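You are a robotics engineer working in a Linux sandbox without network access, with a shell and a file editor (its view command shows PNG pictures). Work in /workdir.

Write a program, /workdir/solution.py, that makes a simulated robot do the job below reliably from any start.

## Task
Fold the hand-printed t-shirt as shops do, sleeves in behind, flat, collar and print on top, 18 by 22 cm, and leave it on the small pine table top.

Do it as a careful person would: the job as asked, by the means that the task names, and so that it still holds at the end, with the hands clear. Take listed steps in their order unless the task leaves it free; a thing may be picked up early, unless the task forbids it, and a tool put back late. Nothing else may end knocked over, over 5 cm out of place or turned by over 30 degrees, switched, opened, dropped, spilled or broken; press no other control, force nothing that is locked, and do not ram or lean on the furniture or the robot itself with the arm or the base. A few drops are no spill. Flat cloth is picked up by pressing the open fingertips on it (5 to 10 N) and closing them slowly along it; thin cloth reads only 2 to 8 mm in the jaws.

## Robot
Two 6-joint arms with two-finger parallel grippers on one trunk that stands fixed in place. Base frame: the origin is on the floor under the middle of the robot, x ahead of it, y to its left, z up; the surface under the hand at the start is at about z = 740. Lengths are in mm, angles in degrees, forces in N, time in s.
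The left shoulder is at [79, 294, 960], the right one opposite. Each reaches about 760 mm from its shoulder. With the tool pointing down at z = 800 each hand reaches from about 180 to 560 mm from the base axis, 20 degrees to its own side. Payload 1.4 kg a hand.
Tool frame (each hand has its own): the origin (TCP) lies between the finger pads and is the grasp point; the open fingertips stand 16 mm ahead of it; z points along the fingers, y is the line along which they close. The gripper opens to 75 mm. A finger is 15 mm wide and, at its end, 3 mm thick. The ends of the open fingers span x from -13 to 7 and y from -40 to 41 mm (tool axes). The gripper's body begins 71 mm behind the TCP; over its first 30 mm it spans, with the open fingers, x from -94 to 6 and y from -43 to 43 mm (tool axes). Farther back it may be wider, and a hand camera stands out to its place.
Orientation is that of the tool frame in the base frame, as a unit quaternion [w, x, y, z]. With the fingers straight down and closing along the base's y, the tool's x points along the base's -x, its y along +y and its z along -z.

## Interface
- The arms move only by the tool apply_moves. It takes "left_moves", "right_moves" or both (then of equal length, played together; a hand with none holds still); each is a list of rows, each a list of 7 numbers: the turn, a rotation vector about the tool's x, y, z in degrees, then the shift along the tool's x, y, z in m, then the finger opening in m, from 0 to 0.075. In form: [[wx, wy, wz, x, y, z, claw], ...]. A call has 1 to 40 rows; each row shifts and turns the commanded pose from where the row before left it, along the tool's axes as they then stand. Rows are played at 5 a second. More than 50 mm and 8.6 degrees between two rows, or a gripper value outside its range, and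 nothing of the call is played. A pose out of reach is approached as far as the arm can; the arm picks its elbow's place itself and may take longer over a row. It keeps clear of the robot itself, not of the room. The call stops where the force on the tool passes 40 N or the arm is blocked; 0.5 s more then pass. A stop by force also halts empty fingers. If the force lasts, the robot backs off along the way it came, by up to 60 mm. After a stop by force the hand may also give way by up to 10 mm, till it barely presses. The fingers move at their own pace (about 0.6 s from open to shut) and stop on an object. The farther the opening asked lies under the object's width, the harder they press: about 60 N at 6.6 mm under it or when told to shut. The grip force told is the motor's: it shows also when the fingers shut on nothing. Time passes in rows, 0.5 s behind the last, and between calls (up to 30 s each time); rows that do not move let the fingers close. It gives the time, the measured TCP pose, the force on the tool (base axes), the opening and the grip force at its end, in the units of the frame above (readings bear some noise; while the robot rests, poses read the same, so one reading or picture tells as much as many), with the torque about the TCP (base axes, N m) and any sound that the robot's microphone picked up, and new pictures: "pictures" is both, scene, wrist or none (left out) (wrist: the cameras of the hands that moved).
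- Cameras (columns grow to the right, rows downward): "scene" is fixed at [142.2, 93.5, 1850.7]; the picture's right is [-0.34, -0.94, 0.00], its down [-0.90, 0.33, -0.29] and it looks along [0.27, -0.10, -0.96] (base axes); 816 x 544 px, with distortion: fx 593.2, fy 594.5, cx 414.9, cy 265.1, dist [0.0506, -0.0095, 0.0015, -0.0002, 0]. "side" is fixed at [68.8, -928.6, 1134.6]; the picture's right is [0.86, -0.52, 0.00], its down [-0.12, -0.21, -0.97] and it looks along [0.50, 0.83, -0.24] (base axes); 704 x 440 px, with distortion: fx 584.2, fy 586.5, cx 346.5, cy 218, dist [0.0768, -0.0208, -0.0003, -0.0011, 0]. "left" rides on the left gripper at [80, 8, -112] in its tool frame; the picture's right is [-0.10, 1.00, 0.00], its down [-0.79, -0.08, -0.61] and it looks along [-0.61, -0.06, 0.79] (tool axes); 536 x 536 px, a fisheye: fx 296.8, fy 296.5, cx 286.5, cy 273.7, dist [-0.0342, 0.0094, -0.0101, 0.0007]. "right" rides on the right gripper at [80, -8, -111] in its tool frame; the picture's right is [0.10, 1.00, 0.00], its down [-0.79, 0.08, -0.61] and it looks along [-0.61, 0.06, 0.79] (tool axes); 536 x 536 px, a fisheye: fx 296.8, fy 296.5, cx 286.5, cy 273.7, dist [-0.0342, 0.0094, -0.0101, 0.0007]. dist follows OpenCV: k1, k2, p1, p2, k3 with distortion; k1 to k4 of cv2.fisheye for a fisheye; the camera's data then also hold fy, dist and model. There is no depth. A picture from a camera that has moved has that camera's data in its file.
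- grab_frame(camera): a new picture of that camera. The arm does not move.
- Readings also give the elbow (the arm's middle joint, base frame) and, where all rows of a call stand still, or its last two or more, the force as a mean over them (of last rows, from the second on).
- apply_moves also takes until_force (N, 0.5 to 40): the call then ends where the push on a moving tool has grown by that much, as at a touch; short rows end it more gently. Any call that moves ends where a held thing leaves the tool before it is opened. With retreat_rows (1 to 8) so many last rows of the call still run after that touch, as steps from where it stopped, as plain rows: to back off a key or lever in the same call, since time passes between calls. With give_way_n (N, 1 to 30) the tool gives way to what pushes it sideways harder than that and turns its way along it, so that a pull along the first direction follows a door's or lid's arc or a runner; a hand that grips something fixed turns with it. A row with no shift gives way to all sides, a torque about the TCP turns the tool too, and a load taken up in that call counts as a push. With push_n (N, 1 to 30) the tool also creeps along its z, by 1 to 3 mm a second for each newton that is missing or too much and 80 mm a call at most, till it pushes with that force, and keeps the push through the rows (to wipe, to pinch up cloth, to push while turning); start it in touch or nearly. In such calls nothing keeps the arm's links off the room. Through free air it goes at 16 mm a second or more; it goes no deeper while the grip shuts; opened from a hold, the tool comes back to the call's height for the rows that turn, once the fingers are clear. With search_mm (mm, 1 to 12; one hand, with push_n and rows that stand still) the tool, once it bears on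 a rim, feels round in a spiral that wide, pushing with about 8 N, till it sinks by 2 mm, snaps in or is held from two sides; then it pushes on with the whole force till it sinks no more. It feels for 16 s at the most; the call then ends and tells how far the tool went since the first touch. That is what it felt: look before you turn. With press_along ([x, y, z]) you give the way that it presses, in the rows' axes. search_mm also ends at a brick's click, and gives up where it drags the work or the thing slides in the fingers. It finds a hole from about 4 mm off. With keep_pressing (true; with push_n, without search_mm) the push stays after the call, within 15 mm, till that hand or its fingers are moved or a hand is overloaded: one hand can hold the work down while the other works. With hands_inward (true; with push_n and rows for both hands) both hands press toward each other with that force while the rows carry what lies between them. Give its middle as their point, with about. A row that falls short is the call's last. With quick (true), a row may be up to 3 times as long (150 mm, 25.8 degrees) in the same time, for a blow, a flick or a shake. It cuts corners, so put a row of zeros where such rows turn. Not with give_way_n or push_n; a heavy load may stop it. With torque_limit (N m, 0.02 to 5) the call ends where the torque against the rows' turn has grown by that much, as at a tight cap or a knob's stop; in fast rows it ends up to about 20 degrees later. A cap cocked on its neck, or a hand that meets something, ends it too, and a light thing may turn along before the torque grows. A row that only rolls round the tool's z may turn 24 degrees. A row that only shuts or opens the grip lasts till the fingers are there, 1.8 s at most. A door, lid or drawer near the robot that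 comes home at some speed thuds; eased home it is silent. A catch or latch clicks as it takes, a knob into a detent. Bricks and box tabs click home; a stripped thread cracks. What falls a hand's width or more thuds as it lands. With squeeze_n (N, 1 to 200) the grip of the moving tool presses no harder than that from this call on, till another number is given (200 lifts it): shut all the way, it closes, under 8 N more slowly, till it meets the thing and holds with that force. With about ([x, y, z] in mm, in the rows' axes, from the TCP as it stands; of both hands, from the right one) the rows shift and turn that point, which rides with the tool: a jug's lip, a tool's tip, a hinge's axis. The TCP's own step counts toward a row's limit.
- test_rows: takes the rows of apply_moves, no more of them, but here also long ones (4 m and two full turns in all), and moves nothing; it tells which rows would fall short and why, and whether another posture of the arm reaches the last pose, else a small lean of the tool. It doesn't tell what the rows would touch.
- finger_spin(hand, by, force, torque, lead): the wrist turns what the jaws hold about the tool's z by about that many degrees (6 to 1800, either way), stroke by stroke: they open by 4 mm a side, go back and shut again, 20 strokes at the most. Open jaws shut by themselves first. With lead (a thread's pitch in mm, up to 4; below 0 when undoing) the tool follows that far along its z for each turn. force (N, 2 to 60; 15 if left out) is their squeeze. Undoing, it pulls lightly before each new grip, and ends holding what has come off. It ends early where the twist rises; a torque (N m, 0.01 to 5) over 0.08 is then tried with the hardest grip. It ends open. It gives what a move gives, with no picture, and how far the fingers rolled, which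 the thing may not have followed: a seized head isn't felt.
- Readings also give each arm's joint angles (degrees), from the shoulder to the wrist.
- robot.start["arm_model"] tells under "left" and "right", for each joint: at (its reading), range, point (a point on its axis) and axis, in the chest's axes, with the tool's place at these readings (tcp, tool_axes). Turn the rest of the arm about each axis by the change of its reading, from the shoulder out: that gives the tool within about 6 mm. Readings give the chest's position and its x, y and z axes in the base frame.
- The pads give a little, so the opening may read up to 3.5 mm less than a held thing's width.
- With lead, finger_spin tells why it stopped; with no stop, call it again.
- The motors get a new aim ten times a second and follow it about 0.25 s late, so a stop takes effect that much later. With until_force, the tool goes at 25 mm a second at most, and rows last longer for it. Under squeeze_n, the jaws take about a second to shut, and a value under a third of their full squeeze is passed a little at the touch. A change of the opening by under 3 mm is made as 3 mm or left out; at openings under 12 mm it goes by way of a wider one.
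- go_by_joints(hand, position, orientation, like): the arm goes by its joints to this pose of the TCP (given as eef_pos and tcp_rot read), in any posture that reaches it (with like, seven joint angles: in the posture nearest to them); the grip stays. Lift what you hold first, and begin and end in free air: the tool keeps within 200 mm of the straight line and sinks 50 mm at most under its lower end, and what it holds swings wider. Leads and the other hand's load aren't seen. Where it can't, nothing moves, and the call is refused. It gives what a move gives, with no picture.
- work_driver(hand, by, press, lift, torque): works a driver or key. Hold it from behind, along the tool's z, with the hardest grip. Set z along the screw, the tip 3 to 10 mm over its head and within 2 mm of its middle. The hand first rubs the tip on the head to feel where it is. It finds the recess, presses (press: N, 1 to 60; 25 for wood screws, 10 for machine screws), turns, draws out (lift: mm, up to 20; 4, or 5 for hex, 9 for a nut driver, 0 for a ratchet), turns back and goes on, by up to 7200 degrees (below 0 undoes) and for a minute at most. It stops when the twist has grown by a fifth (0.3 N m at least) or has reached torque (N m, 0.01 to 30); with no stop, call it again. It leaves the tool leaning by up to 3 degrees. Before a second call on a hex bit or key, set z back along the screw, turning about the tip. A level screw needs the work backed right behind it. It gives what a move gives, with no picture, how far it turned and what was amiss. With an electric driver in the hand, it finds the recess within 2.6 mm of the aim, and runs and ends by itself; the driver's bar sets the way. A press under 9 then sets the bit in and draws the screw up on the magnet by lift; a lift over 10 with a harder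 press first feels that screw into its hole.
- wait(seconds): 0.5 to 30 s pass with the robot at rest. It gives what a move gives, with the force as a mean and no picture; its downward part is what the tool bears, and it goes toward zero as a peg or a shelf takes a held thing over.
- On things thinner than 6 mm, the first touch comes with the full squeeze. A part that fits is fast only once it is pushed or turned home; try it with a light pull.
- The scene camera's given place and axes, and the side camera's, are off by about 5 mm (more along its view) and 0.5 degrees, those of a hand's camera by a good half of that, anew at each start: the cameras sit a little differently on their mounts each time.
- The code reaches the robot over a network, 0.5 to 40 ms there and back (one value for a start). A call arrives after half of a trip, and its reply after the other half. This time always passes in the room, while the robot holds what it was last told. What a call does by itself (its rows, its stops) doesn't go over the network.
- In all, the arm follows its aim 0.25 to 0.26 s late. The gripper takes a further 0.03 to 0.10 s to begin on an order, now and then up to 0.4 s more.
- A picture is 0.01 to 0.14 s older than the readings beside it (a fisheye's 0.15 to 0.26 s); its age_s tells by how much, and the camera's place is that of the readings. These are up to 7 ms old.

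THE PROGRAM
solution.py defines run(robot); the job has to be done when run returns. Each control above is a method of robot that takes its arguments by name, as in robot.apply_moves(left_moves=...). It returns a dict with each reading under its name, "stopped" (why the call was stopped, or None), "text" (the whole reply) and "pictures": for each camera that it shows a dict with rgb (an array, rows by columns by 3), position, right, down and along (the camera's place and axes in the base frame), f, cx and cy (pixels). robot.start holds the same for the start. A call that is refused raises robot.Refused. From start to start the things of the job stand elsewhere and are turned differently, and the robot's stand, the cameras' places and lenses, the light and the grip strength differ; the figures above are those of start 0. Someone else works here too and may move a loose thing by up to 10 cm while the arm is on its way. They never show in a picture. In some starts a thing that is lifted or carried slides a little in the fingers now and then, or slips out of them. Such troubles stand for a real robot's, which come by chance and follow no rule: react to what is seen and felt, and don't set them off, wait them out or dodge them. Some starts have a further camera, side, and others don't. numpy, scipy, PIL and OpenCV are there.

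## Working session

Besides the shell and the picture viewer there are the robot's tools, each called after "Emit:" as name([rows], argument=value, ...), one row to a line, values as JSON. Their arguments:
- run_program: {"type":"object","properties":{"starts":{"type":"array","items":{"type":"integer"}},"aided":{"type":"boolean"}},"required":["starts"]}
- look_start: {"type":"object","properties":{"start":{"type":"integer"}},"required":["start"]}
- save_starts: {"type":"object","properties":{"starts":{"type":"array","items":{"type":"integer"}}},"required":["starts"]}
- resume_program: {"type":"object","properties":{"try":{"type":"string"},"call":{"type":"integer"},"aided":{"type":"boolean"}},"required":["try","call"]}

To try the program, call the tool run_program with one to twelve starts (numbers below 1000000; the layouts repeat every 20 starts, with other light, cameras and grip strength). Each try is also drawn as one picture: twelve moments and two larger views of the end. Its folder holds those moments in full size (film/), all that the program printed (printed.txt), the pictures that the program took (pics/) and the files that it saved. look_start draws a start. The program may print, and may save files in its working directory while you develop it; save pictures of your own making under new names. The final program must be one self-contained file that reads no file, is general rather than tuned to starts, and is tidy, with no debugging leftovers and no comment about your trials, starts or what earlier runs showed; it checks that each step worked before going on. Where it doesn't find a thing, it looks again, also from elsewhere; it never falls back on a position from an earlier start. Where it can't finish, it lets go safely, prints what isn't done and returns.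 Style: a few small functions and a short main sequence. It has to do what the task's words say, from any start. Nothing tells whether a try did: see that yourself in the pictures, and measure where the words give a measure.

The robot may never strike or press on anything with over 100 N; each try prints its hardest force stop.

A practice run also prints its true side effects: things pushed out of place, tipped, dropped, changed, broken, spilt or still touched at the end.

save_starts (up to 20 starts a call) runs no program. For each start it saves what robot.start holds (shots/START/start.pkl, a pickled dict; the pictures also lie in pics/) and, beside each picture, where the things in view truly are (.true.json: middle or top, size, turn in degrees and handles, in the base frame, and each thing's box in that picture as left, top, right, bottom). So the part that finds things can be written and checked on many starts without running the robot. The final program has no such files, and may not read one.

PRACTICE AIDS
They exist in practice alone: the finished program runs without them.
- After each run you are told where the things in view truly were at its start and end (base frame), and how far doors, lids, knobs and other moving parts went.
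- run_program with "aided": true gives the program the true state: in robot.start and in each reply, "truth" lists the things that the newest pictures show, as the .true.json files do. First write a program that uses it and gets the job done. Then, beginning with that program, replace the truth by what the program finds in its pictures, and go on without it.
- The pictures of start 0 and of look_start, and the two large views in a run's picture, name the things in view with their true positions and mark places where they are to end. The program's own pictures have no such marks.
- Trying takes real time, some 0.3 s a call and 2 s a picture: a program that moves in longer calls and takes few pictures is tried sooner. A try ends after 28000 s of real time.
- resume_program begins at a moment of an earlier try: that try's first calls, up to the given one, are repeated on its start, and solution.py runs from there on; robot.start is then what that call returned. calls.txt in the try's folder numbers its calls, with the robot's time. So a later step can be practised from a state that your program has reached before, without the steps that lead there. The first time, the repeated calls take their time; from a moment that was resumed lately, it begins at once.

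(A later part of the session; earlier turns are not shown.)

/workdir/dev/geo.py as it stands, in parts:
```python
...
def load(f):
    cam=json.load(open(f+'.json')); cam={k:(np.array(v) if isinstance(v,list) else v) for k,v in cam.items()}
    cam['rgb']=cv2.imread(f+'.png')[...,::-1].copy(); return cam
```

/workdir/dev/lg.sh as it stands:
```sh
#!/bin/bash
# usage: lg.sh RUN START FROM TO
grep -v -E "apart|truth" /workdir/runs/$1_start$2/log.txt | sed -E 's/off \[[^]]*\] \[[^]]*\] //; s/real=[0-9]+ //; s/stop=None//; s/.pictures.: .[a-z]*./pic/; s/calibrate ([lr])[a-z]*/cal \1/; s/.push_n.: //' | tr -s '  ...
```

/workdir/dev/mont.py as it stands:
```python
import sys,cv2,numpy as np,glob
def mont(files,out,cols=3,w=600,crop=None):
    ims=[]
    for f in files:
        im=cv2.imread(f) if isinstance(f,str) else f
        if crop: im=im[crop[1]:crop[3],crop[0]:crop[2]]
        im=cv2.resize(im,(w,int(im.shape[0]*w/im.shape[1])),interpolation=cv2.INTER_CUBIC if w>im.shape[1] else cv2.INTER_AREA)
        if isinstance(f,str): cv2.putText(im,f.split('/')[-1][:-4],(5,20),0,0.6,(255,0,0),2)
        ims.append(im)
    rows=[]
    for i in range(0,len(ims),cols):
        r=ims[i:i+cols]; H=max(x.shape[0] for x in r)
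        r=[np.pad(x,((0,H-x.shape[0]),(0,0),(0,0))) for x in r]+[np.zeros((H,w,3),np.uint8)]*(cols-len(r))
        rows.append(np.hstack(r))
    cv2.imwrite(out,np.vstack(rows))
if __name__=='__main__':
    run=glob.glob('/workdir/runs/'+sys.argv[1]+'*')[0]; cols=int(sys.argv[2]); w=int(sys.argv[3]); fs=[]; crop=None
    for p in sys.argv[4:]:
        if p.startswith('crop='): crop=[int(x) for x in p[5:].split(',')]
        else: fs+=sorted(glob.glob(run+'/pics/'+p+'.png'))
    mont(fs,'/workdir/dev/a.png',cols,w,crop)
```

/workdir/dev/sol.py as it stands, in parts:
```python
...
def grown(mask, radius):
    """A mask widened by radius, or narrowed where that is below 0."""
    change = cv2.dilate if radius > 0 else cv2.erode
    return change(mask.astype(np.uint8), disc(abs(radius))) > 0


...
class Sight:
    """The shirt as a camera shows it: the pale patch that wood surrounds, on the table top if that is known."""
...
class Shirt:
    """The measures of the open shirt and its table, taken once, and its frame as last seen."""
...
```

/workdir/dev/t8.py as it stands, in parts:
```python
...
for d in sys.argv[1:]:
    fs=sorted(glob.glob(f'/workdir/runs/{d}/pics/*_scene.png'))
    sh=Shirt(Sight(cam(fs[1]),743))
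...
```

View /workdir/dev/a.png

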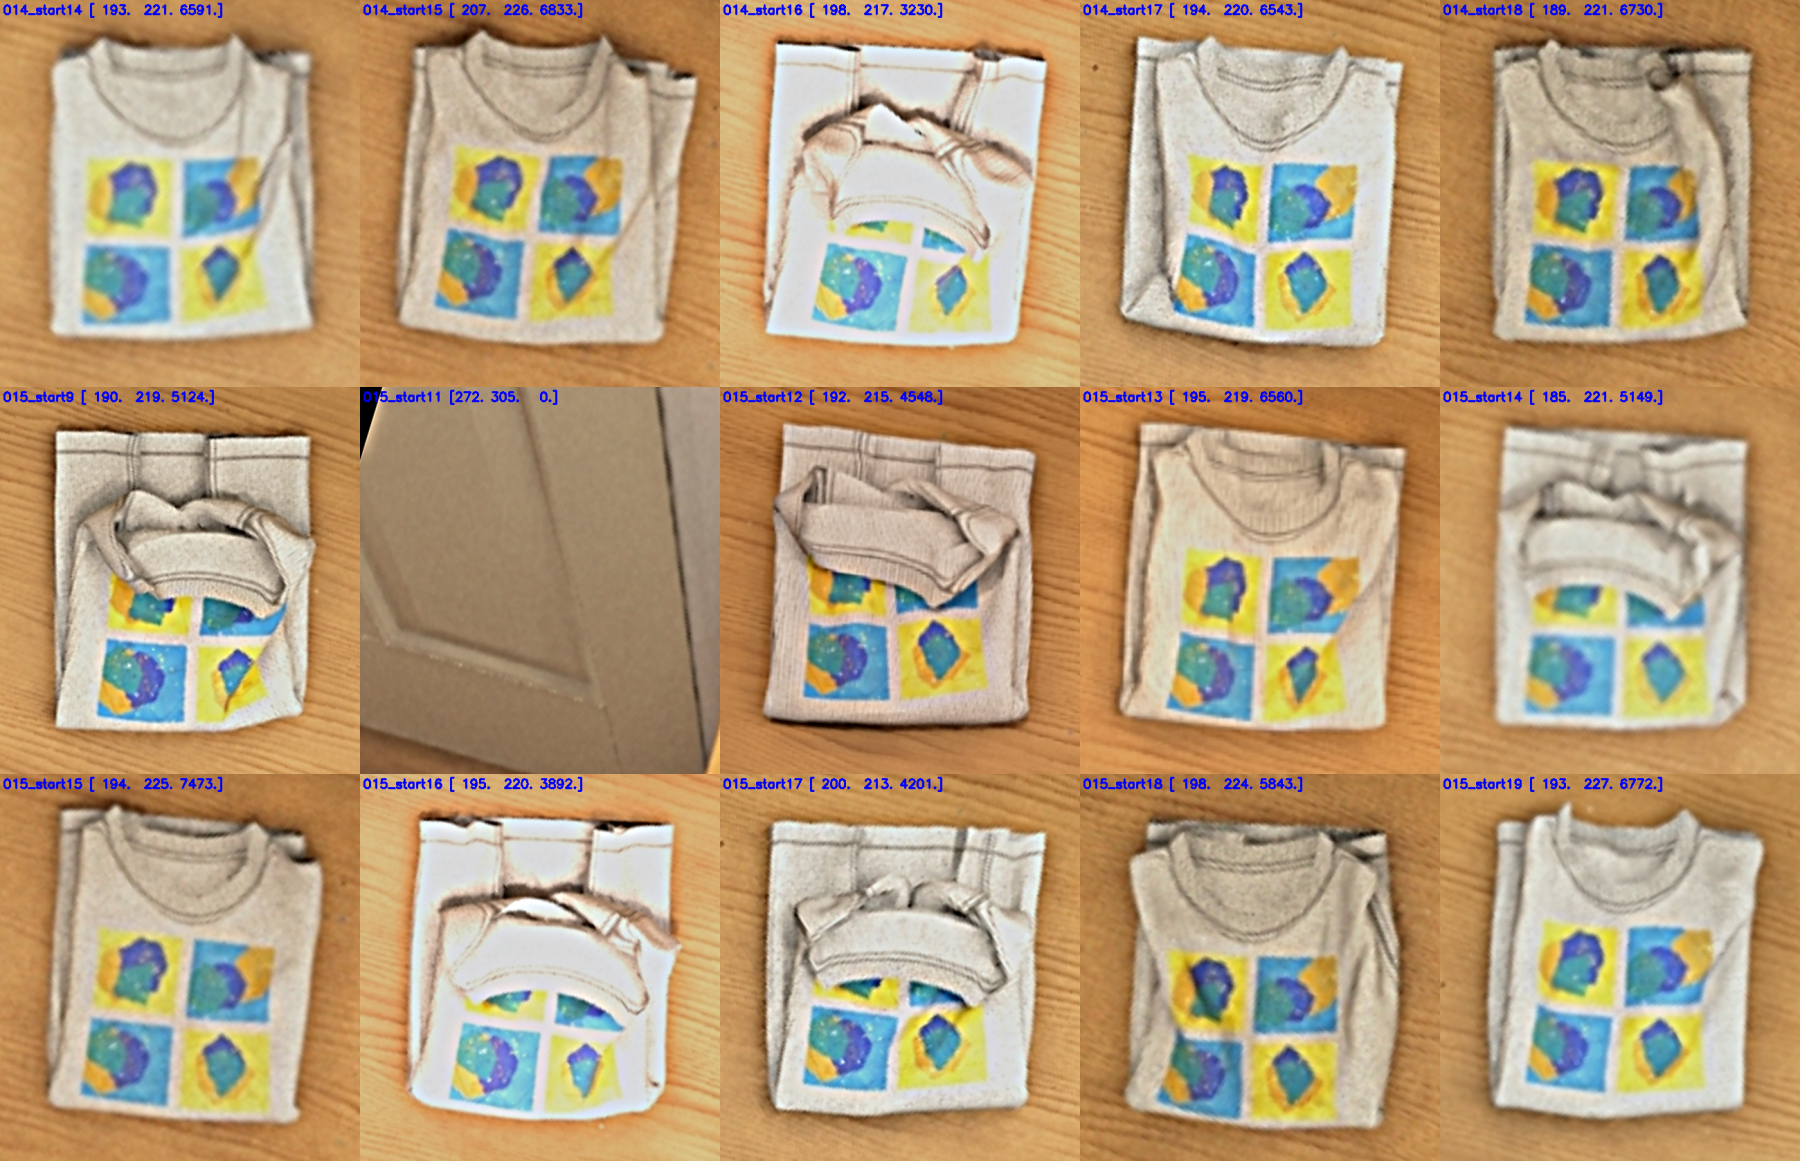

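```bash
cd /workdir; cat > dev/t9.py <<'E'
import sys; sys.path.insert(0,'/workdir/dev')
import glob, json, cv2, numpy as np, pickle
from mont import mont
from sol import *
def cam(f):
    c=json.load(open(f[:-4]+'.json')); c={k:(np.array(v) if isinstance(v,list) else v) for k,v in c.items()}; c['rgb']=cv2.imread(f)[...,::-1].copy(); return c
ims=[]
for d in sys.argv[1:]:
    fs=sorted(glob.glob(f'/workdir/runs/{d}/pics/*_scene.png'))
    s0=Sight(cam(fs[1]),743); sh=Shirt(s0)
    im=s0.rgb[...,::-1].copy()
    for m,c in ((sh.table,(0,0,255)),(s0.mask,(0,255,0))):
        im[m&~grown(m,-3)]=c
    im=im[::-1,::-1].copy()
    cv2.putText(im,d,(4,50),0,1.6,(255,0,0),3); ims.append(im)
mont(ims,'/workdir/dev/a.png',5,380)
E
ls -d runs/01[345]* | tr '\n' ' '; python3 dev/t9.py 015_start{2,8,9,11,12,13,14,15,16,17,18,19} 014_start{0,1,3,4,5,6,7,10} 2>&1 | tail -3
```

```text
runs/013_start3 runs/014_start11 runs/014_start12 runs/014_start13 runs/014_start14 runs/014_start15 runs/014_start16 runs/014_start17 runs/014_start18 runs/014_start19 runs/014_start2 runs/014_start8 runs/014_start9 runs/015_start11 runs/015_start12 runs/015_start13 runs/015_start14 runs/015_start15 runs/015_start16 runs/015_start17 runs/015_start18 runs/015_start19 runs/015_start2 runs/015_start8 runs/015_start9     s0=Sight(cam(fs[1]),743); sh=Shirt(s0)
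                 ~~^^^
IndexError: list index out of range
```

```bash
cd /workdir; ls runs | tr '\n' ' '; L=""; for s in $(seq 0 19); do d=$(ls -d runs/*_start$s | tail -1); L="$L ${d#runs/}"; done; echo $L; python3 dev/t9.py $L 2>&1 | tail -3; head -c 1500 shots/11/pics/000_scene.true.json
```

```text
002_start0 003_start0 003_start6 004_start0 004_start14 004_start18 004_start5 004_start6 004_start9 005_start1 005_start10 005_start11 005_start12 005_start13 005_start16 005_start19 005_start2 005_start3 005_start7 005_start8 005_start9 006_start0 006_start1 006_start10 006_start3 006_start4 006_start5 006_start6 006_start7 007_start0 007_start1 007_start10 007_start3 007_start4 007_start5 007_start6 007_start7 008_start0 008_start1 008_start10 008_start3 008_start4 008_start5 008_start6 008_start7 009_start0 009_start1 009_start10 009_start3 009_start4 009_start5 009_start6 009_start7 010_start3 011_start3 012_start3 013_start3 014_start11 014_start12 014_start13 014_start14 014_start15 014_start16 014_start17 014_start18 014_start19 014_start2 014_start8 014_start9 015_start11 015_start12 015_start13 015_start14 015_start15 015_start16 015_start17 015_start18 015_start19 015_start2 015_start8 015_start9 009_start0 009_start1 015_start2 013_start3 009_start4 009_start5 009_start6 009_start7 015_start8 015_start9 009_start10 015_start11 015_start12 015_start13 015_start14 015_start15 015_start16 015_start17 015_start18 015_start19
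{"time_s": 0.0, "things": [{"name": "small pine table top", "top": [470.0, -139.0, 740.0], "size": [768.0, 610.0], "yaw": -90.0}, {"name": "hand-printed t-shirt", "centre": [489.0, -100.0, 742.0], "corners": [[240.0, -239.0, 742.0], [575.0, -363.0, 743.0], [632.0, 138.0, 743.0], [278.0, 92.0, 742.0]], "top_z": 749.0, "own_corners": [[240.0, -239.0, 742.0], [278.0, 92.0, 742.0], [632.0, 138.0, 743.0], [575.0, -363.0, 743.0]], "lies_open": 1.0, "neck": [691.0, -123.0, 742.0], "box": [273, 131, 517, 363]}]}
```

View /workdir/dev/a.png

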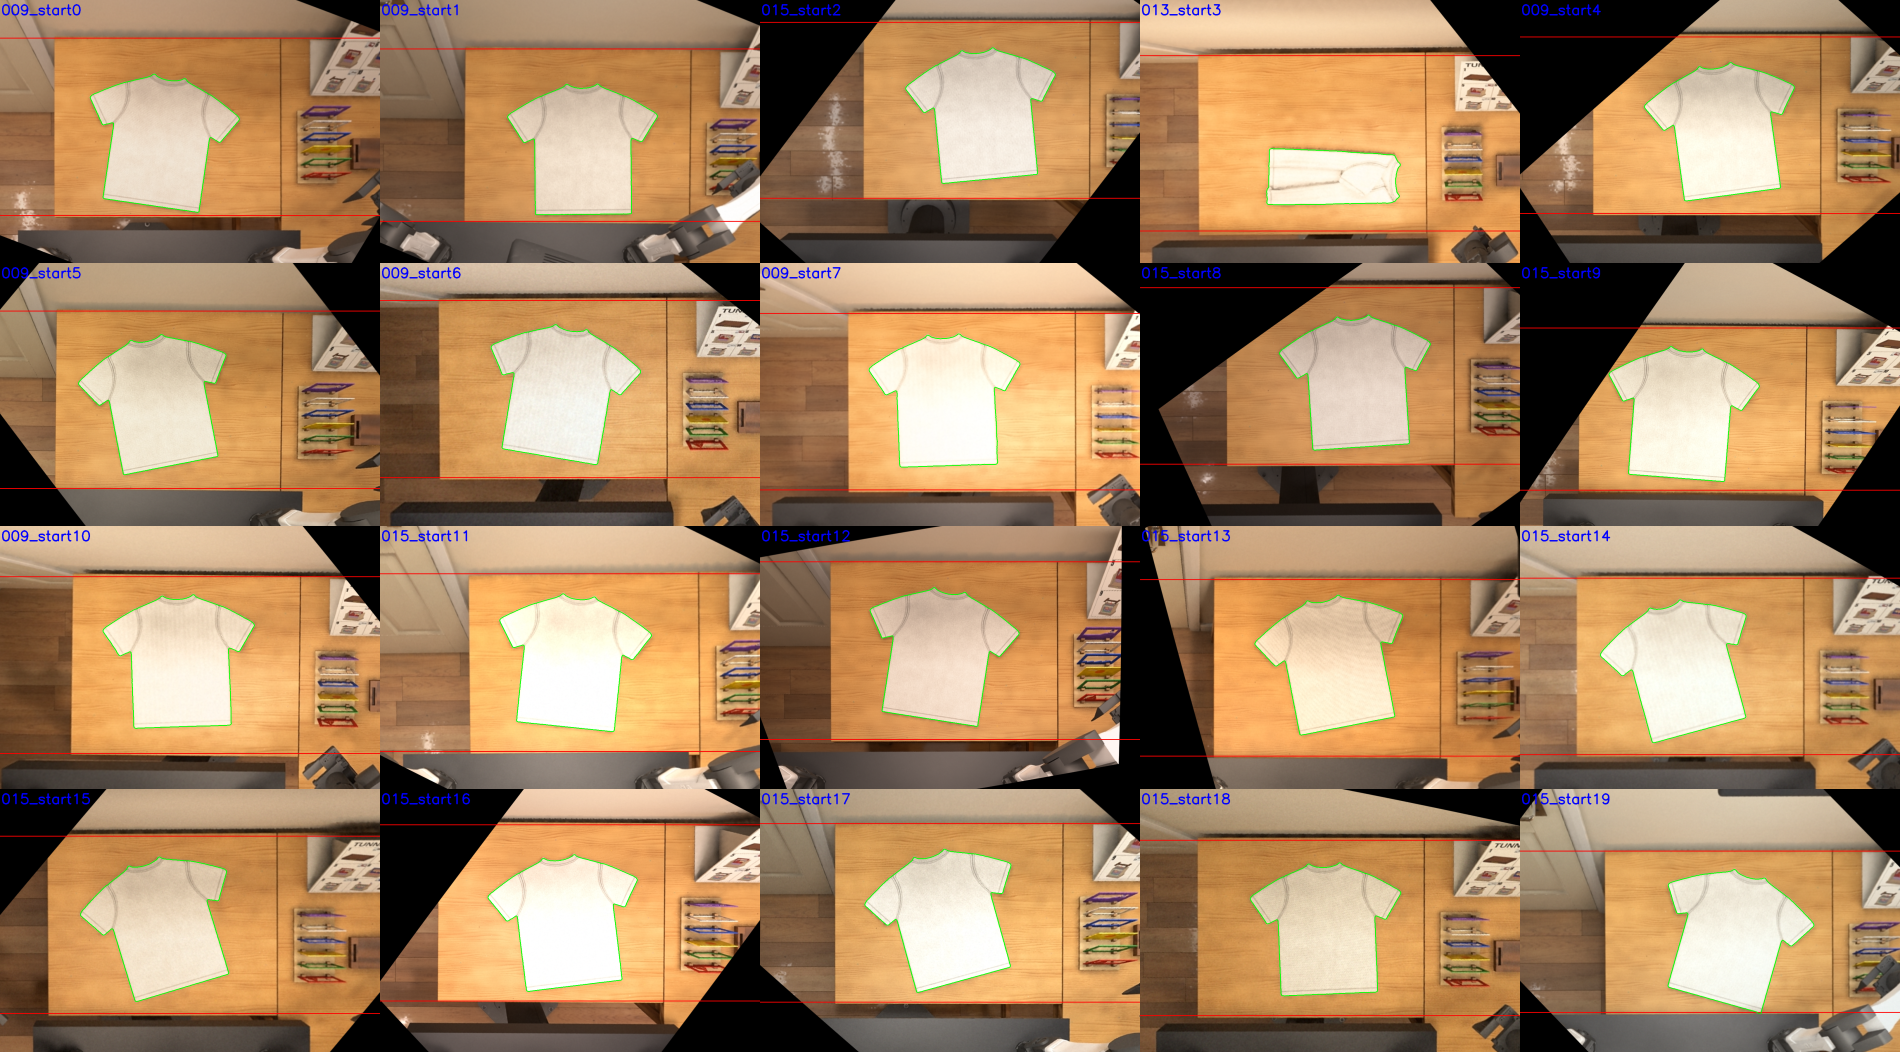

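```bash
cd /workdir; grep -l "left the tool" runs/*/log.txt runs/*/printed.txt runs/*/calls.txt 2>/dev/null; grep -h "left the tool" runs/*/log.txt | cut -c1-200; python3 - <<'E'
import json
for s in range(20):
    t=json.load(open(f'/workdir/shots/{s}/pics/000_scene.true.json'))['things'][0]
    print(s,'front',t['top'][0]-305,'left',t['top'][1]+384,'right',t['top'][1]-384,t['yaw'],t['size'])
E
grep -h "^bare" runs/01[45]*/log.txt | sort | uniq -c | sort -k3 -n | tail -8
```

```text
runs/007_start0/log.txt
runs/015_start2/log.txt
runs/002_start0/printed.txt
runs/007_start0/printed.txt
runs/015_start2/printed.txt
[17] t=38.6 real=184 {'pictures': 'wrist'} stop=stopped in row 4 (right hand): the held thing left the tool; the commanded pose is now the measured one
[47] t=92.8 real=776 {} stop=stopped in row 6 (left hand): the held thing left the tool; the commanded pose is now the measured one
MISHAP stopped in row 6 (left hand): the held thing left the tool; the commanded pose is now the measured one
0 front 215.0 left 345.0 right -423.0 -90.0 [768.0, 610.0]
1 front 165.0 left 245.0 right -523.0 -90.0 [768.0, 610.0]
2 front 265.0 left 195.0 right -573.0 -90.0 [768.0, 610.0]
3 front 165.0 left 345.0 right -423.0 -90.0 [768.0, 610.0]
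4 front 215.0 left 295.0 right -473.0 -90.0 [768.0, 610.0]
5 front 165.0 left 345.0 right -423.0 -90.0 [768.0, 610.0]
6 front 215.0 left 345.0 right -423.0 -90.0 [768.0, 610.0]
7 front 165.0 left 245.0 right -523.0 -90.0 [768.0, 610.0]
8 front 265.0 left 245.0 right -523.0 -90.0 [768.0, 610.0]
9 front 115.0 left 345.0 right -423.0 -90.0 [768.0, 610.0]
10 front 165.0 left 295.0 right -473.0 -90.0 [768.0, 610.0]
11 front 165.0 left 245.0 right -523.0 -90.0 [768.0, 610.0]
12 front 215.0 left 295.0 right -473.0 -90.0 [768.0, 610.0]
13 front 165.0 left 295.0 right -473.0 -90.0 [768.0, 610.0]
14 front 165.0 left 345.0 right -423.0 -90.0 [768.0, 610.0]
15 front 165.0 left 395.0 right -373.0 -90.0 [768.0, 610.0]
16 front 215.0 left 345.0 right -423.0 -90.0 [768.0, 610.0]
17 front 215.0 left 295.0 right -473.0 -90.0 [768.0, 610.0]
18 front 165.0 left 345.0 right -423.0 -90.0 [768.0, 610.0]
19 front 115.0 left 245.0 right -523.0 -90.0 [768.0, 610.0]
    133 bare 0.0
      1 bare 0.1
      1 bare 0.6
      1 bare 0.8
```

```bash
cd /workdir; dev/lg.sh 015 2 30 95 230 | cut -c1-250
```

```text
30 t=61.3 {}   l tip [384.6 28.5 842.3] F [-2.3, 2.5, -0.7] gap 0.0  r tip [ 510.6 -315.8 843.7] F [-3.8, 0.3, 0.3] gap 0.0
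31 t=62.4 {pic}   l tip [386.1 26.5 826.5] F [-0.5, -0.5, 0.5] gap 0.0  r tip [ 513.8 -315.9 827.3] F [0.9, 0.5, 0.8] gap 0.0 bare 0.0 cal l [ 6.1 -1.2 1. 0.4 -0. -5.5] 277 cal r [ 0.1 -2.6 -2.3 -1.1 3.5 1.8] 292
32 t=64.3 {}   l tip [385.8 27.6 744.9] F [-0.2, 0.1, 4.2] gap 0.0  r tip [ 513.3 -316.6 742.5] F [0.4, 0.1, 5.4] gap 0.0
33 t=65.5 {2}   l tip [385.3 27.2 745.1] F [-0.2, -0.2, 5.1] gap 0.0  r tip [ 513.4 -316.7 743.2] F [0.4, 0.0, 4.1] gap 0.0
34 t=67.0 {2}   l tip [370.2 38.7 745.2] F [2.5, -2.0, 4.6] gap 0.0  r tip [ 466.2 -311.3 743.7] F [1.7, -0.7, 5.0] gap 0.0
35 t=68.5 {2}   l tip [335.2 60.6 744.9] F [1.9, -0.8, 5.1] gap 0.0  r tip [ 394.6 -300.1 743.1] F [2.7, -0.4, 5.2] gap 0.0
36 t=70.0 {2}   l tip [315.9 72.7 744.8] F [2.5, -2.7, 5.6] gap 0.0  r tip [ 340.9 -292. 743. ] F [0.9, -1.1, 6.3] gap 0.0
37 t=71.3 {2}   l tip [295.2 83.5 744.6] F [1.6, -1.6, 4.2] gap 0.0  r tip [ 291.7 -282.2 743.1] F [3.0, 0.0, 5.7] gap 0.0
38 t=72.2 {2}   l tip [295.1 83.8 744.6] F [2.7, -1.0, 3.5] gap 0.0  r tip [ 287.9 -283. 743.2] F [3.8, 1.3, 3.1] gap 0.0
39 t=73.8 {}   l tip [293.4 87.3 848.2] F [0.3, 0.1, -0.7] gap 0.0  r tip [ 285.4 -284. 850.3] F [0.1, 0.2, -0.8] gap 0.0 look [363.8 106.4] -92.6 stray 2.3 [84, 86, 83, 78, 75]
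40 t=82.0 {}   l tip [509.8 71.4 844.2] F [-4.4, 2.0, -1.1] gap 30.0  r tip [ 572.2 -239.3 841.3] F [-5.7, -0.2, -0.9] gap 40.0
41 t=83.6 {pic}   l tip [507.5 71.3 767.3] F [2.3, -0.1, -1.1] gap 30.0  r tip [ 577.2 -238.1 779.8] F [0.4, 0.2, 0.8] gap 40.0 bare 0.0 cal l [ 7.2 -2.8 -0.8 0.3 -0.3 -5.5] 159 cal r [ 0.2 -5.1 -5.9 -1.1 3.5 1.9] 201
42 t=85.2 {}   l tip [513.7 66.2 753.2] F [-0.1, 0.8, 1.3] gap 30.0  r tip [ 573.7 -237.3 741.3] F [1.9, -1.7, 4.4] gap 40.0
43 t=86.3 {7.5}   l tip [512. 68. 743.5] F [1.9, -1.7, 3.8] gap 30.0  r tip [ 573.6 -237.2 740.9] F [0.8, -0.7, 5.0] gap 40.0
44 t=87.5 {7.5}   l tip [511.9 67.8 743. ] F [1.6, -0.7, 4.9] gap 30.0  r tip [ 573.4 -237. 740.3] F [1.0, -1.0, 5.8] gap 40.0
45 t=88.6 {7.5, pic}   l tip [512.1 68. 742.8] F [0.0, -0.9, 6.6] gap 30.0  r tip [ 573.3 -236.9 740. ] F [-1.5, -0.9, 5.5] gap 40.0 cal l [ 7.6 -4.3 -2.4 0.3 -0.6 -5.4] 174  miss left [ 4.4 -3.2 1.1] cal r [ 1. -5.1 -5.5 -1. 3.4 
46 t=90.6 {7.5}   l tip [506.2 66.5 740.5] F [2.1, -1.1, 7.1] gap 1.7  r tip [ 566.6 -233.2 741. ] F [0.9, 0.0, 8.8] gap 3.0  GAPS [1.7, 3.0]  crease [89.4 98. ] pushed [13.3 12. ]
47 t=92.8 {} stop=stopped in row 6 (left hand): the held thing left the tool; the commanded pose is now the measured one  l tip [492.2 74.2 763.3] F [-0.5, 0.4, 0.6] gap 0.0  r tip [ 518.5 -230.7 824. ] F [0.4, 0.3, -0.5] gap 2.9 
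48 t=94.2 {}   l tip [492.2 74.4 763.4] F [0.6, -0.2, -0.4] gap 49.9  r tip [ 517.5 -230.9 824.2] F [-1.8, 0.4, -0.7] gap 50.4
49 t=95.5 {}   l tip [476.5 84.2 846.9] F [0.7, -0.6, -0.1] gap 49.9  r tip [ 514.7 -232. 846.1] F [-1.5, -0.8, -0.9] gap 50.4
50 t=96.2 {}   l tip [476.4 84.6 849.9] F [2.0, -1.1, 0.4] gap 49.9  r tip [ 515.5 -231.5 850.6] F [2.5, -0.2, 0.3] gap 50.4 look [371.7 104.6] -93.2 stray 12.6 [84, 87, 84, 77, 72]
51 t=104.8 {}   l tip [517.4 66.5 844.7] F [-3.9, 2.9, -0.5] gap 29.9  r tip [ 578.6 -243.5 843.4] F [-3.2, -1.0, -1.4] gap 40.4
52 t=106.3 {pic}   l tip [515.4 67. 769. ] F [2.2, -1.7, 0.6] gap 29.9  r tip [ 582.1 -242.6 777.8] F [-0.3, 0.4, 0.8] gap 40.4 bare 0.0 cal l [ 6.9 -3.9 -3. 0.4 -0.7 -5.5] 123 cal r [ -0.6 -4.9 -10.9 -1.2 3.9 1.3] 134
53 t=107.8 {}   l tip [519.1 64.9 749.9] F [-0.1, -0.6, 0.8] gap 29.9  r tip [ 577.7 -241.1 738.9] F [-0.4, -0.4, 1.4] gap 40.4
54 t=109.0 {7.5}   l tip [518.6 65.3 741.7] F [-0.8, -0.4, 2.8] gap 29.9  r tip [ 577.8 -240.8 736.7] F [-1.4, -0.5, 3.9] gap 40.4
55 t=110.1 {7.5}   l tip [518.9 65.1 741. ] F [-0.5, 0.7, 4.9] gap 29.9  r tip [ 577.8 -240.8 736.3] F [-2.8, -1.2, 5.3] gap 40.4
56 t=111.2 {7.5, pic}   l tip [519.2 65.5 740.7] F [-0.8, 0.9, 5.8] gap 29.9  r tip [ 577.8 -240.8 736. ] F [-3.5, -0.5, 6.9] gap 40.6 cal l [ 6.8 -5.5 -2.8 0.3 -0.9 -5.5] 124  miss left [ 3.6 -2.4 0.9] cal r [ 2.3 -2.6 -10.8 -1.6
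57 t=113.3 {7.5}   l tip [514. 63.2 741. ] F [1.0, -0.3, 8.3] gap 3.0  r tip [ 574.7 -235. 741.1] F [1.1, -0.3, 8.4] gap 2.4  GAPS [3.0, 2.4]  crease [89.7 98. ] pushed [13.6 15.5]
58 t=117.1 {}   l tip [452.1 70.8 753.4] F [1.5, -0.8, 0.4] gap 2.9  r tip [ 396.1 -222.8 766.9] F [0.7, -0.6, 0.3] gap 2.4
59 t=118.6 {}   l tip [449.3 72.7 750.7] F [1.9, -0.2, -0.2] gap 65.4  r tip [ 394.5 -223.9 765.9] F [-0.7, -1.1, 0.9] gap 65.5
60 t=119.6 {}   l tip [446.1 75.9 786.5] F [-0.2, 0.7, -0.8] gap 65.4  r tip [ 391.8 -224.4 788.4] F [-0.2, 0.3, -0.2] gap 65.5
61 t=120.8 {}   l tip [471.6 59.6 769.7] F [-0.5, 1.4, 0.1] gap 0.0  r tip [ 429.2 -232. 778.1] F [0.4, 0.7, 1.2] gap 0.0
62 t=121.7 {}   l tip [471.3 59.5 759. ] F [0.1, 0.9, 1.3] gap 0.0  r tip [ 426.2 -234.3 768.8] F [-0.1, 0.5, 1.0] gap 0.0  sweepz [19. 28.8]
63 t=122.6 {}   l tip [469.8 61.1 748.3] F [-0.4, 0.0, 0.5] gap 0.0  r tip [ 425.2 -235.1 757.9] F [-0.5, 0.8, 1.3] gap 0.0  sweepz [ 8.3 17.9]
64 t=123.5 {}   l tip [458.5 63.6 742.8] F [2.0, -1.5, 2.4] gap 0.0  r tip [ 392. -236.2 751.6] F [2.6, 0.4, -0.6] gap 0.0  sweepz [ 2.8 11.6]
65 t=124.5 {}   l tip [428.4 66.3 743.4] F [1.5, -1.3, -0.1] gap 0.0  r tip [ 359.8 -231. 757. ] F [1.7, 0.3, -0.2] gap 0.0  sweepz [ 3.4 17. ]
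66 t=125.6 {}   l tip [407.5 64. 747. ] F [2.3, -0.4, -0.2] gap 0.0  r tip [ 317.7 -227.1 758.7] F [0.9, -0.2, -0.6] gap 0.0  sweepz [ 7. 18.7]
67 t=126.8 {}   l tip [422.9 63.9 778.3] F [0.8, -1.5, -1.3] gap 0.0  r tip [ 334. -228.6 790.4] F [0.7, -0.4, -0.9] gap 0.0
68 t=128.0 {}   l tip [421.1 65.6 833.3] F [1.1, -0.8, -0.9] gap 0.0  r tip [ 331.5 -228.8 836.1] F [-0.1, 0.8, -1.4] gap 0.0 look [349.1 107.7] -85.6 stray 8.8 [166, 181, 188, 185, 178] slide [np.float64(500.7851787515642), 25] -
69 t=136.1 {}   l tip [421.1 -10.8 842.2] F [-2.4, 3.1, -0.7] gap 0.0  r tip [ 322.8 -287.6 842.7] F [-0.9, -0.6, 0.0] gap 0.0
70 t=137.2 {pic}   l tip [421.5 -11.1 823.6] F [-0.4, 1.3, -0.1] gap 0.0  r tip [ 322.7 -287.4 822.7] F [-0.2, -0.8, -0.3] gap 0.0 bare 0.0 cal l [ 3. 1. -0.8 0.2 -0.3 -6. ] 306 cal r [ 4.3 -2.9 -7.9 -2. 4.1 2. ] 251
71 t=139.3 {}   l tip [423.3 -13.9 746. ] F [1.6, -0.4, 1.7] gap 0.0  r tip [ 323. -286.2 739.9] F [0.5, -0.3, 1.1] gap 0.0
72 t=140.4 {2}   l tip [423. -13.9 745.5] F [0.0, 1.1, 1.6] gap 0.0  r tip [ 323.3 -286.8 738. ] F [-0.4, 0.0, 2.2] gap 0.0
73 t=141.5 {2}   l tip [423.1 -13.6 745.6] F [0.2, 1.1, 2.1] gap 0.0  r tip [ 323.3 -286.6 737.3] F [-1.0, -0.1, 4.5] gap 0.0
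74 t=143.3 {2}   l tip [499.2 -11.7 747.1] F [0.9, -1.8, 4.3] gap 0.0  r tip [ 318.3 -235.3 736.8] F [-0.5, -0.8, 3.9] gap 0.0
75 t=144.8 {2}   l tip [565.1 -4.2 748.6] F [-3.8, 1.9, 1.5] gap 0.0  r tip [ 319.3 -171.7 737.5] F [-0.5, -1.0, 4.6] gap 0.0
76 t=146.4 {2}   l tip [597.9 -10.4 749.3] F [-3.3, 1.7, 1.7] gap 0.0  r tip [320.7 -99.9 740. ] F [-0.9, -2.6, 5.9] gap 0.0
77 t=147.9 {2}   l tip [615.2 -13.8 749.2] F [-5.2, 2.6, 2.6] gap 0.0  r tip [321.6 -18.9 745.4] F [-1.0, -3.1, 7.7] gap 0.0
78 t=149.4 {2}   l tip [617.9 -17.9 749.6] F [1.8, -0.4, 1.7] gap 0.0  r tip [329. 60.2 752.5] F [-1.1, -2.6, 4.1] gap 0.0
79 t=150.4 {2}   l tip [617.1 -18.4 748.7] F [0.0, 1.0, 3.3] gap 0.0  r tip [329.1 60.8 752.9] F [-0.2, -1.2, 5.8] gap 0.0
80 t=151.9 {}   l tip [592.3 -1.1 824.4] F [-0.4, -0.5, -0.9] gap 0.0  r tip [326.2 58.5 837.9] F [0.7, -0.4, -1.9] gap 0.0 look [685.1 100.9] -157.7 stray 17.4 [189, 194, 192, 187, 169]
81 t=158.2 {}   TEXT ["right hand out of reach, approached as far as the arm can: row 10 (row 10: the arm would meet the robot's body; short by 16.0 mm and 6.0 degrees)"]  l tip [243.7 288.2 915.5] F [-0.5, 0.2, -0.2] gap 40.0  r 
82 t=161.5 {pic}   l tip [284. 30.2 769.4] F [-0.4, 1.2, 0.2] gap 40.0  r tip [ 342.1 -109.8 769.9] F [-1.1, 0.2, 0.4] gap 40.0 bare 0.0 cal l [ 6.5 -0.5 -6.6 1.1 0.3 -6.1] 73 cal r [ 3. -3.4 -15.2 -3.2 4.5 2. ] 75
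83 t=163.0 {}   l tip [289.3 23.2 743.7] F [0.0, 0.1, 1.4] gap 40.0  r tip [ 343.9 -108.3 742. ] F [0.1, 0.0, 0.3] gap 40.0
84 t=164.1 {7.5}   l tip [291.4 21.3 740.5] F [-0.7, 0.3, 5.6] gap 40.0  r tip [ 345.1 -107.8 734.2] F [-1.8, -0.4, 3.8] gap 40.0
85 t=165.2 {7.5}   l tip [292.2 20.6 740. ] F [-1.0, 1.4, 7.2] gap 39.8  r tip [ 345. -107.7 733.7] F [-0.9, -1.0, 6.6] gap 40.0
86 t=166.4 {7.5, pic}   l tip [292.8 19.8 739.7] F [-1.3, 1.7, 7.3] gap 40.0  r tip [ 345. -107.7 733.6] F [-1.3, -1.1, 7.4] gap 40.0 cal l [ 7.2 -0.6 -6.6 1.4 0.1 -6.3] 30  miss left [ 7.9 -7.9 -0.4] cal r [ 1.9 -2. -14.2 -3.2 4.
87 t=168.4 {7.5}   l tip [305.9 19. 742.9] F [-2.2, 1.4, 9.7] gap 0.0  r tip [ 336.7 -110.1 739.9] F [-2.6, -1.9, 8.8] gap 3.8  GAPS [0.0, 3.8] MISHAP a hand did not catch the cloth
88 t=169.8 {}   l tip [305.1 18.8 744.8] F [-2.4, 0.8, 1.1] gap 49.7  r tip [ 334.9 -111.1 746.3] F [0.9, 0.1, 0.3] gap 49.9
89 t=171.3 {}   l tip [302.9 21.6 845.1] F [-0.1, -0.1, -1.1] gap 49.7  r tip [ 332.1 -113.3 852.8] F [1.1, 1.1, -2.0] gap 49.9
90 t=172.0 {}   l tip [304. 21.5 848.9] F [-0.6, 0.6, 0.3] gap 49.7  r tip [ 332.2 -112.9 856.1] F [0.9, 1.1, 0.0] gap 49.9 look [685.4 88.9] -160.3 stray 20.1 [190, 195, 194, 186, 174] slide [np.float64(500.7851787515642), 25] -1
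91 t=179.9 {}   TEXT ['left hand out of reach, approached as far as the arm can: row 15 (row 15: the arm would meet the other arm; short by 10.0 mm and 2.0 degrees)']  l tip [584.2 -2.2 847.3] F [-3.5, 2.7, 0.1] gap 0.0  r tip [29
92 t=180.8 {pic}   TEXT ['left hand out of reach, approached as far as the arm can: row 1 (row 1: the arm would meet the other arm; short by 14.0 mm and 1.0 degrees)']  l tip [584.9 -2.9 846.9] F [-2.8, 1.5, -0.3] gap 0.0  r tip [
93 t=183.0 {}   TEXT ['left hand out of reach, approached as far as the arm can: row 5 (row 5: the arm would meet the other arm; short by 12.0 mm and 0.0 degrees)']  l tip [586.2 -7.8 749.3] F [-3.0, 2.2, 1.2] gap 0.0  r tip [297.
94 t=184.2 {2}   l tip [589.3 -9.6 745.6] F [-3.1, 2.0, 0.9] gap 0.0  r tip [298.1 8.8 738.3] F [-0.3, 0.5, 4.7] gap 0.0
95 t=185.3 {2}   l tip [591.1 -11.1 744. ] F [-3.8, 3.1, 1.9] gap 0.0  r tip [298.3 8.6 738.4] F [0.1, 0.4, 4.1] gap 0.0
```

```bash
cd /workdir; ls runs/015_start2/pics | grep png | sed -n '45,75p' | tr '\n' ' '; python3 - <<'E'
import sys; sys.path.insert(0,'/workdir/dev')
import glob,cv2
from mont import mont
import numpy as np
ims=[]
for s in (2,8):
    fs=sorted(glob.glob(f'/workdir/runs/015_start{s}/pics/*.png'))
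    print(s,[f.split('/')[-1][:-4] for f in fs][-45:])
E
```

```text
119_left.png 120_right.png 126_scene.png 128_left.png 128_right.png 129_scene.png 144_scene.png 146_left.png 146_right.png 147_scene.png 151_left.png 151_right.png 153_left.png 154_right.png 155_left.png 156_right.png 163_scene.png 165_left.png 165_right.png 166_scene.png 177_scene.png 178_side.png 179_scene.png 2 ['057_right', '059_scene', '072_scene', '074_left', '074_right', '076_scene', '080_left', '080_right', '083_left', '084_right', '086_left', '087_right', '094_scene', '097_left', '097_right', '098_scene', '102_left', '102_right', '105_left', '106_right', '109_left', '110_right', '119_left', '120_right', '126_scene', '128_left', '128_right', '129_scene', '144_scene', '146_left', '146_right', '147_scene', '151_left', '151_right', '153_left', '154_right', '155_left', '156_right', '163_scene', '165_left', '165_right', '166_scene', '177_scene', '178_side', '179_scene']
8 ['000_left', '000_right', '000_scene', '000_side', '004_scene', '007_left', '007_right', '008_scene', '021_scene', '023_left', '023_right', '025_scene', '028_left', '028_right', '031_left', '032_right', '036_left', '037_right', '046_left', '047_right', '053_scene', '055_left', '055_right', '057_scene', '069_scene', '072_left', '072_right', '073_scene', '076_left', '076_right', '079_left', '080_right', '084_left', '085_right', '094_left', '095_right', '101_scene', '103_left', '103_right', '105_scene', '121_scene', '122_side', '123_scene']
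```

```bash
cd /workdir; python3 - <<'E'
import sys; sys.path.insert(0,'/workdir/dev')
import glob,cv2
from mont import mont
P='/workdir/runs/015_start2/pics/'; Q='/workdir/runs/015_start8/pics/'
fs=[P+'126_scene.png',P+'144_scene.png',Q+'069_scene.png',Q+'121_scene.png',P+'146_left.png',P+'151_left.png',P+'153_left.png',P+'151_right.png']
ims=[cv2.imread(f) for f in fs]
ims=[im[60:544,160:644] if im.shape[1]>600 else im for im in ims]
mont(ims,'/workdir/dev/a.png',4,450)
E
```

```text
(no output)
```

View /workdir/dev/a.png

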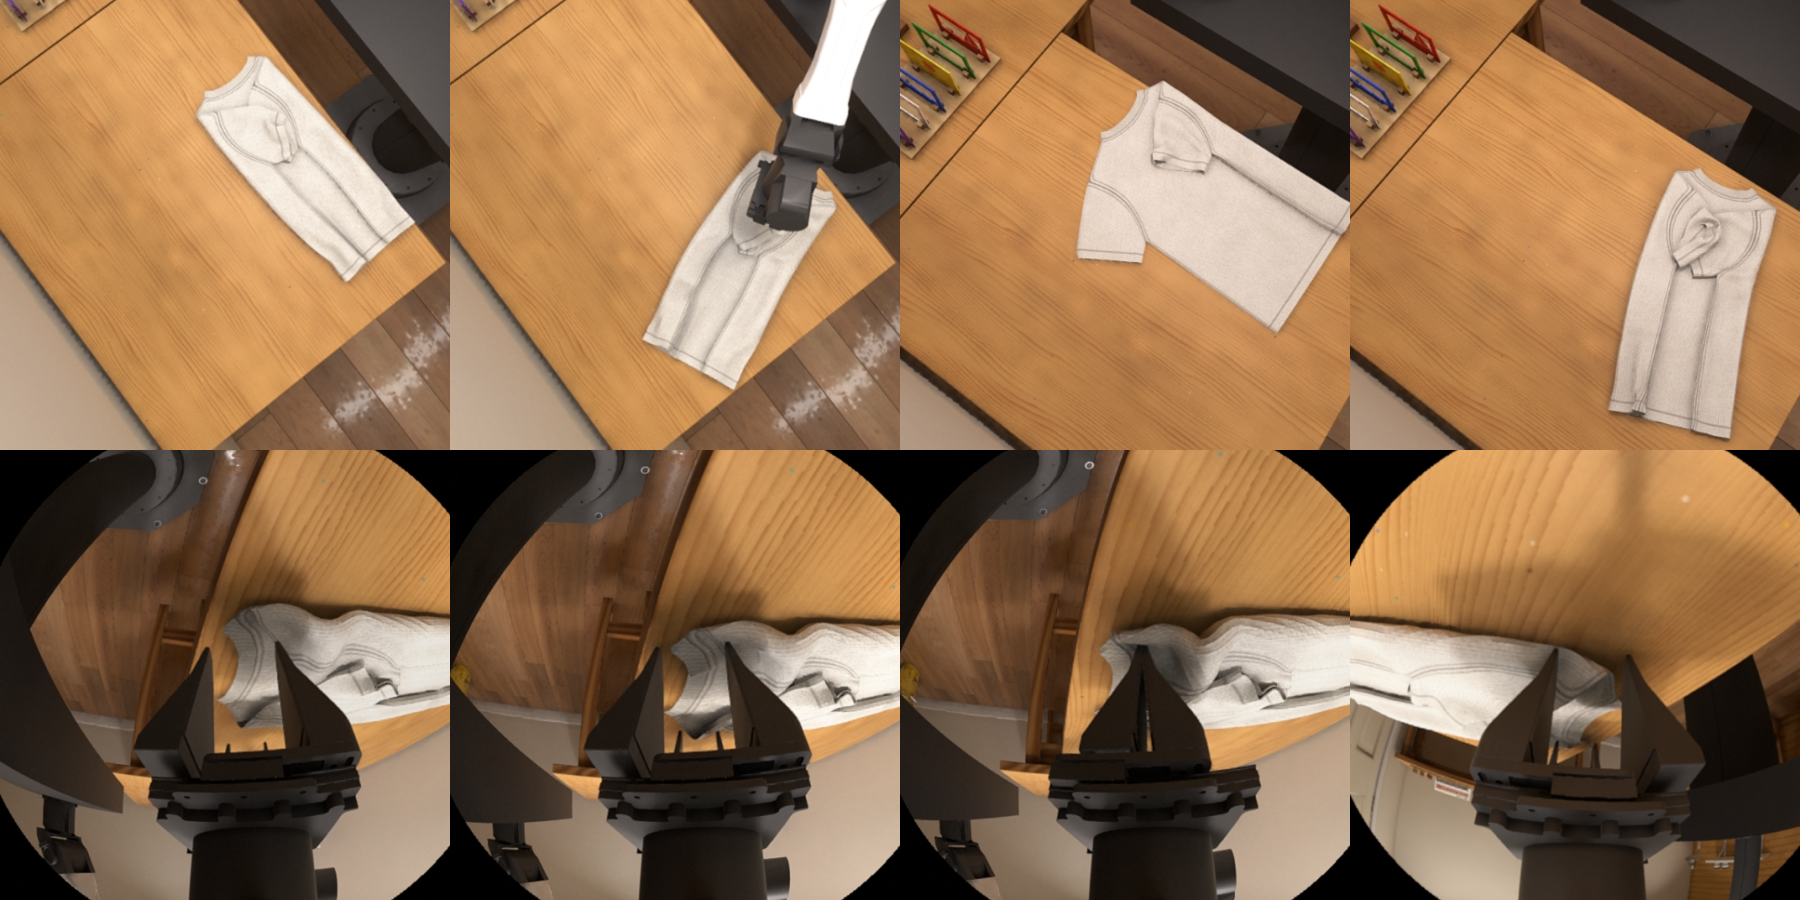

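```bash
cd /workdir; sed -n '138,150p' runs/015_start2/calls.txt | cut -c1-420; grep -h go_by_joints runs/01[45]*/calls.txt | cut -c1-400 | sed -E 's/^[0-9]+ +//; s/[0-9.]+ s//' | sort | uniq -c | sort -n | tail -8; grep -n -A12 "^\[80\]" runs/015_start2/log.txt | cut -c1-330
```

```text
138 172.0 s apply_moves
139 173.9 s go_by_joints
140 175.7 s go_by_joints
141 175.7 s grab_frame
142 179.9 s apply_moves
143 180.8 s apply_moves
144 180.8 s grab_frame
145 183.0 s apply_moves
146 184.2 s apply_moves
147 185.3 s apply_moves
148 186.4 s apply_moves
149 188.2 s apply_moves
150 189.1 s apply_moves
    366  go_by_joints
294:[80] t=151.9 real=1152 {} stop=None
295-      l tip [592.3  -1.1 824.4] off [ -0.1   3.2 -30.6] [1.  1.  0.5] F [-0.4, -0.5, -0.9] gap 0.0
296-      r tip [326.2  58.5 837.9] off [ -2.9  -2.3 -17.1] [-0.9  0.5  0.3] F [0.7, -0.4, -1.9] gap 0.0
297-look [685.1 100.9] -157.7 stray 17.4 [189, 194, 192, 187, 169]
298-[81] t=158.2 real=1163 {} stop=None
299-   TEXT ["right hand out of reach, approached as far as the arm can: row 10 (row 10: the arm would meet the robot's body; short by 16.0 mm and 6.0 degrees)"]
300-      l tip [243.7 288.2 915.5] off [-41.8 260.6  75.5] [ 2.4 12.1 57.8] F [-0.5, 0.2, -0.2] gap 40.0
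301-      r tip [251.3  85.1 763.4] off [-90.5 194.8 -76.6] [  4.6 -13.1 -10.5] F [0.4, -0.2, 1.3] gap 40.0
302-[82] t=161.5 real=1175 {'pictures': 'wrist'} stop=None
303-      l tip [284.   30.2 769.4] off [-1.5  2.5 -0.6] [0.3 0.1 0.7] F [-0.4, 1.2, 0.2] gap 40.0
304-      r tip [ 342.1 -109.8  769.9] off [ 0.3 -0.2 -0.1] [-0.2 -0.2  0.1] F [-1.1, 0.2, 0.4] gap 40.0
305-bare 0.0
306-calibrate left [ 6.5 -0.5 -6.6  1.1  0.3 -6.1] 73
```

```bash
cd /workdir; sed -n '118,128p' runs/015_start2/calls.txt | cut -c1-420; python3 - <<'E'
import glob,re
for f in sorted(glob.glob('/workdir/runs/01[45]*/calls.txt')):
    L=[l.split() for l in open(f) if re.match(r'\d+ ',l)]
    out=[]
    for a,b in zip(L,L[1:]):
        if b[3]=='go_by_joints': out.append('%.1f'%(float(b[1])-float(a[1])))
    print(f.split('/')[-2],' '.join(out))
E
cat runs/015_start2/printed.txt; cat runs/015_start2/pics/144_scene.json | head -c 600
```

```text
118 149.4 s apply_moves
119 150.4 s apply_moves
120 151.9 s apply_moves
121 153.1 s go_by_joints
122 154.8 s go_by_joints
123 154.8 s grab_frame
124 158.2 s apply_moves
125 161.5 s apply_moves
126 161.6 s grab_frame
127 163.0 s apply_moves
128 164.1 s apply_moves
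014_start11 1.8 1.6 1.5 1.7 1.9 1.6 1.9 1.5 1.7 1.9 0.8 0.7
014_start12 1.7 1.6 1.6 1.6 1.8 1.6 1.9 1.5 1.6 1.9 1.7 1.9 1.7 1.9 1.7 1.9 1.6 2.0 1.7 1.9 0.7 0.8
014_start13 1.7 1.7 1.5 1.7 2.0 1.5 1.9 1.5 2.0 1.5 1.7 1.9 0.8 0.8
014_start14 1.8 1.5 1.6 1.6 1.9 1.6 1.9 1.5 1.7 1.8 2.0 1.7 1.8 1.6
014_start15 1.8 1.4 1.5 1.6 1.7 1.7 1.4 1.9 1.6 1.8 2.0 1.7 1.7 1.7 0.8 0.7
014_start16 1.7 1.7 1.6 1.6 1.8 1.6 2.0 1.5 1.7 1.8 2.0 1.8 1.7 1.7
014_start17 1.6 1.6 1.5 1.6 1.8 1.6 1.5 2.0 1.7 1.8 2.0 1.7 1.7 1.7
014_start18 1.5 1.7 1.4 1.7 1.9 1.5 1.4 2.0 1.6 1.9 2.0 1.7 1.7 1.6
014_start19 1.7 1.6 1.4 1.7 0.8 0.7
014_start2 1.9 1.4 1.5 1.6 2.0 1.4 1.9 1.4 2.0 1.4 2.0 1.4 0.7 0.7
014_start8 1.7 1.7 1.4 1.6 1.9 1.5 1.5 1.8 1.7 1.8 1.9 1.7 0.7 0.8 0.7 0.7 0.8 1.7 0.7 1.8
014_start9 1.8 1.7 1.6 1.5 0.8 0.7 0.7 0.8 0.8 1.7
015_start11 1.8 1.6 1.5 1.7 1.8 1.5 1.5 1.9 1.6 1.9 2.0 1.7 1.8 1.7 1.9 1.4 1.9 1.3 1.9 1.4 0.7 0.8
015_start12 1.7 1.6 1.5 1.6 1.8 1.5 1.5 1.9 1.7 1.8 1.9 1.8 1.7 1.7 0.7 0.8
015_start13 1.7 1.7 1.4 1.7 1.9 1.4 1.5 1.9 1.6 1.8 2.0 1.7 1.7 1.7 0.7 0.8
015_start14 1.8 1.5 1.6 1.6 1.8 1.6 1.5 1.9 1.6 1.9 2.0 1.8 1.7 1.7 0.8 0.7
015_start15 1.8 1.4 1.6 1.5 1.8 1.5 1.5 1.9 1.6 1.8 2.0 1.7 1.7 1.7 0.7 0.7
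015_start16 1.7 1.7 1.5 1.6 1.8 1.5 1.9 1.5 1.6 1.8 2.0 1.7 1.7 1.7
015_start17 1.6 1.6 1.5 1.6 1.8 1.5 1.5 1.9 1.7 1.8 2.0 1.8 1.7 1.7 0.8 0.7
015_start18 1.5 1.7 1.5 1.6 1.9 1.4 1.4 2.0 1.6 1.8 1.9 1.8 1.8 1.7 0.8 0.7
015_start19 1.7 1.6 1.4 1.7 1.9 1.4 1.5 1.9 1.6 1.8 2.0 1.7 1.6 1.7
015_start2 1.9 1.4 1.4 1.7 1.8 1.4 1.4 1.9 1.7 1.6 1.6 1.7 1.2 1.7 1.9 1.8 2.0 1.7 0.7 0.7
015_start8 1.7 1.7 1.4 1.6 1.8 1.4 1.5 1.9 1.7 1.8 2.0 1.7 0.7 0.7
015_start9 1.8 1.7 1.6 1.6 1.8 1.5 1.5 1.8 1.7 1.8 2.0 1.7 1.7 1.7 0.8 0.7
Trying again: stopped in row 6 (left hand): the held thing left the tool; the commanded pose is now the measured one.
Trying again: a hand did not catch the cloth.
Not done: the shirt does not lie flat in the shape it should have.
{"position": [553.0, -64.7, 1903.0], "right": [-0.79, 0.6131, 0.0], "down": [0.6108, 0.787, -0.0871], "along": [-0.0534, -0.0688, -0.9962], "f": 668.5, "cx": 414.9, "cy": 265.1, "fy": 670.0, "dist": [0.0506, -0.0095, 0.0015, -0.0002, 0], "model": "radial", "age_s": 0.038}
```

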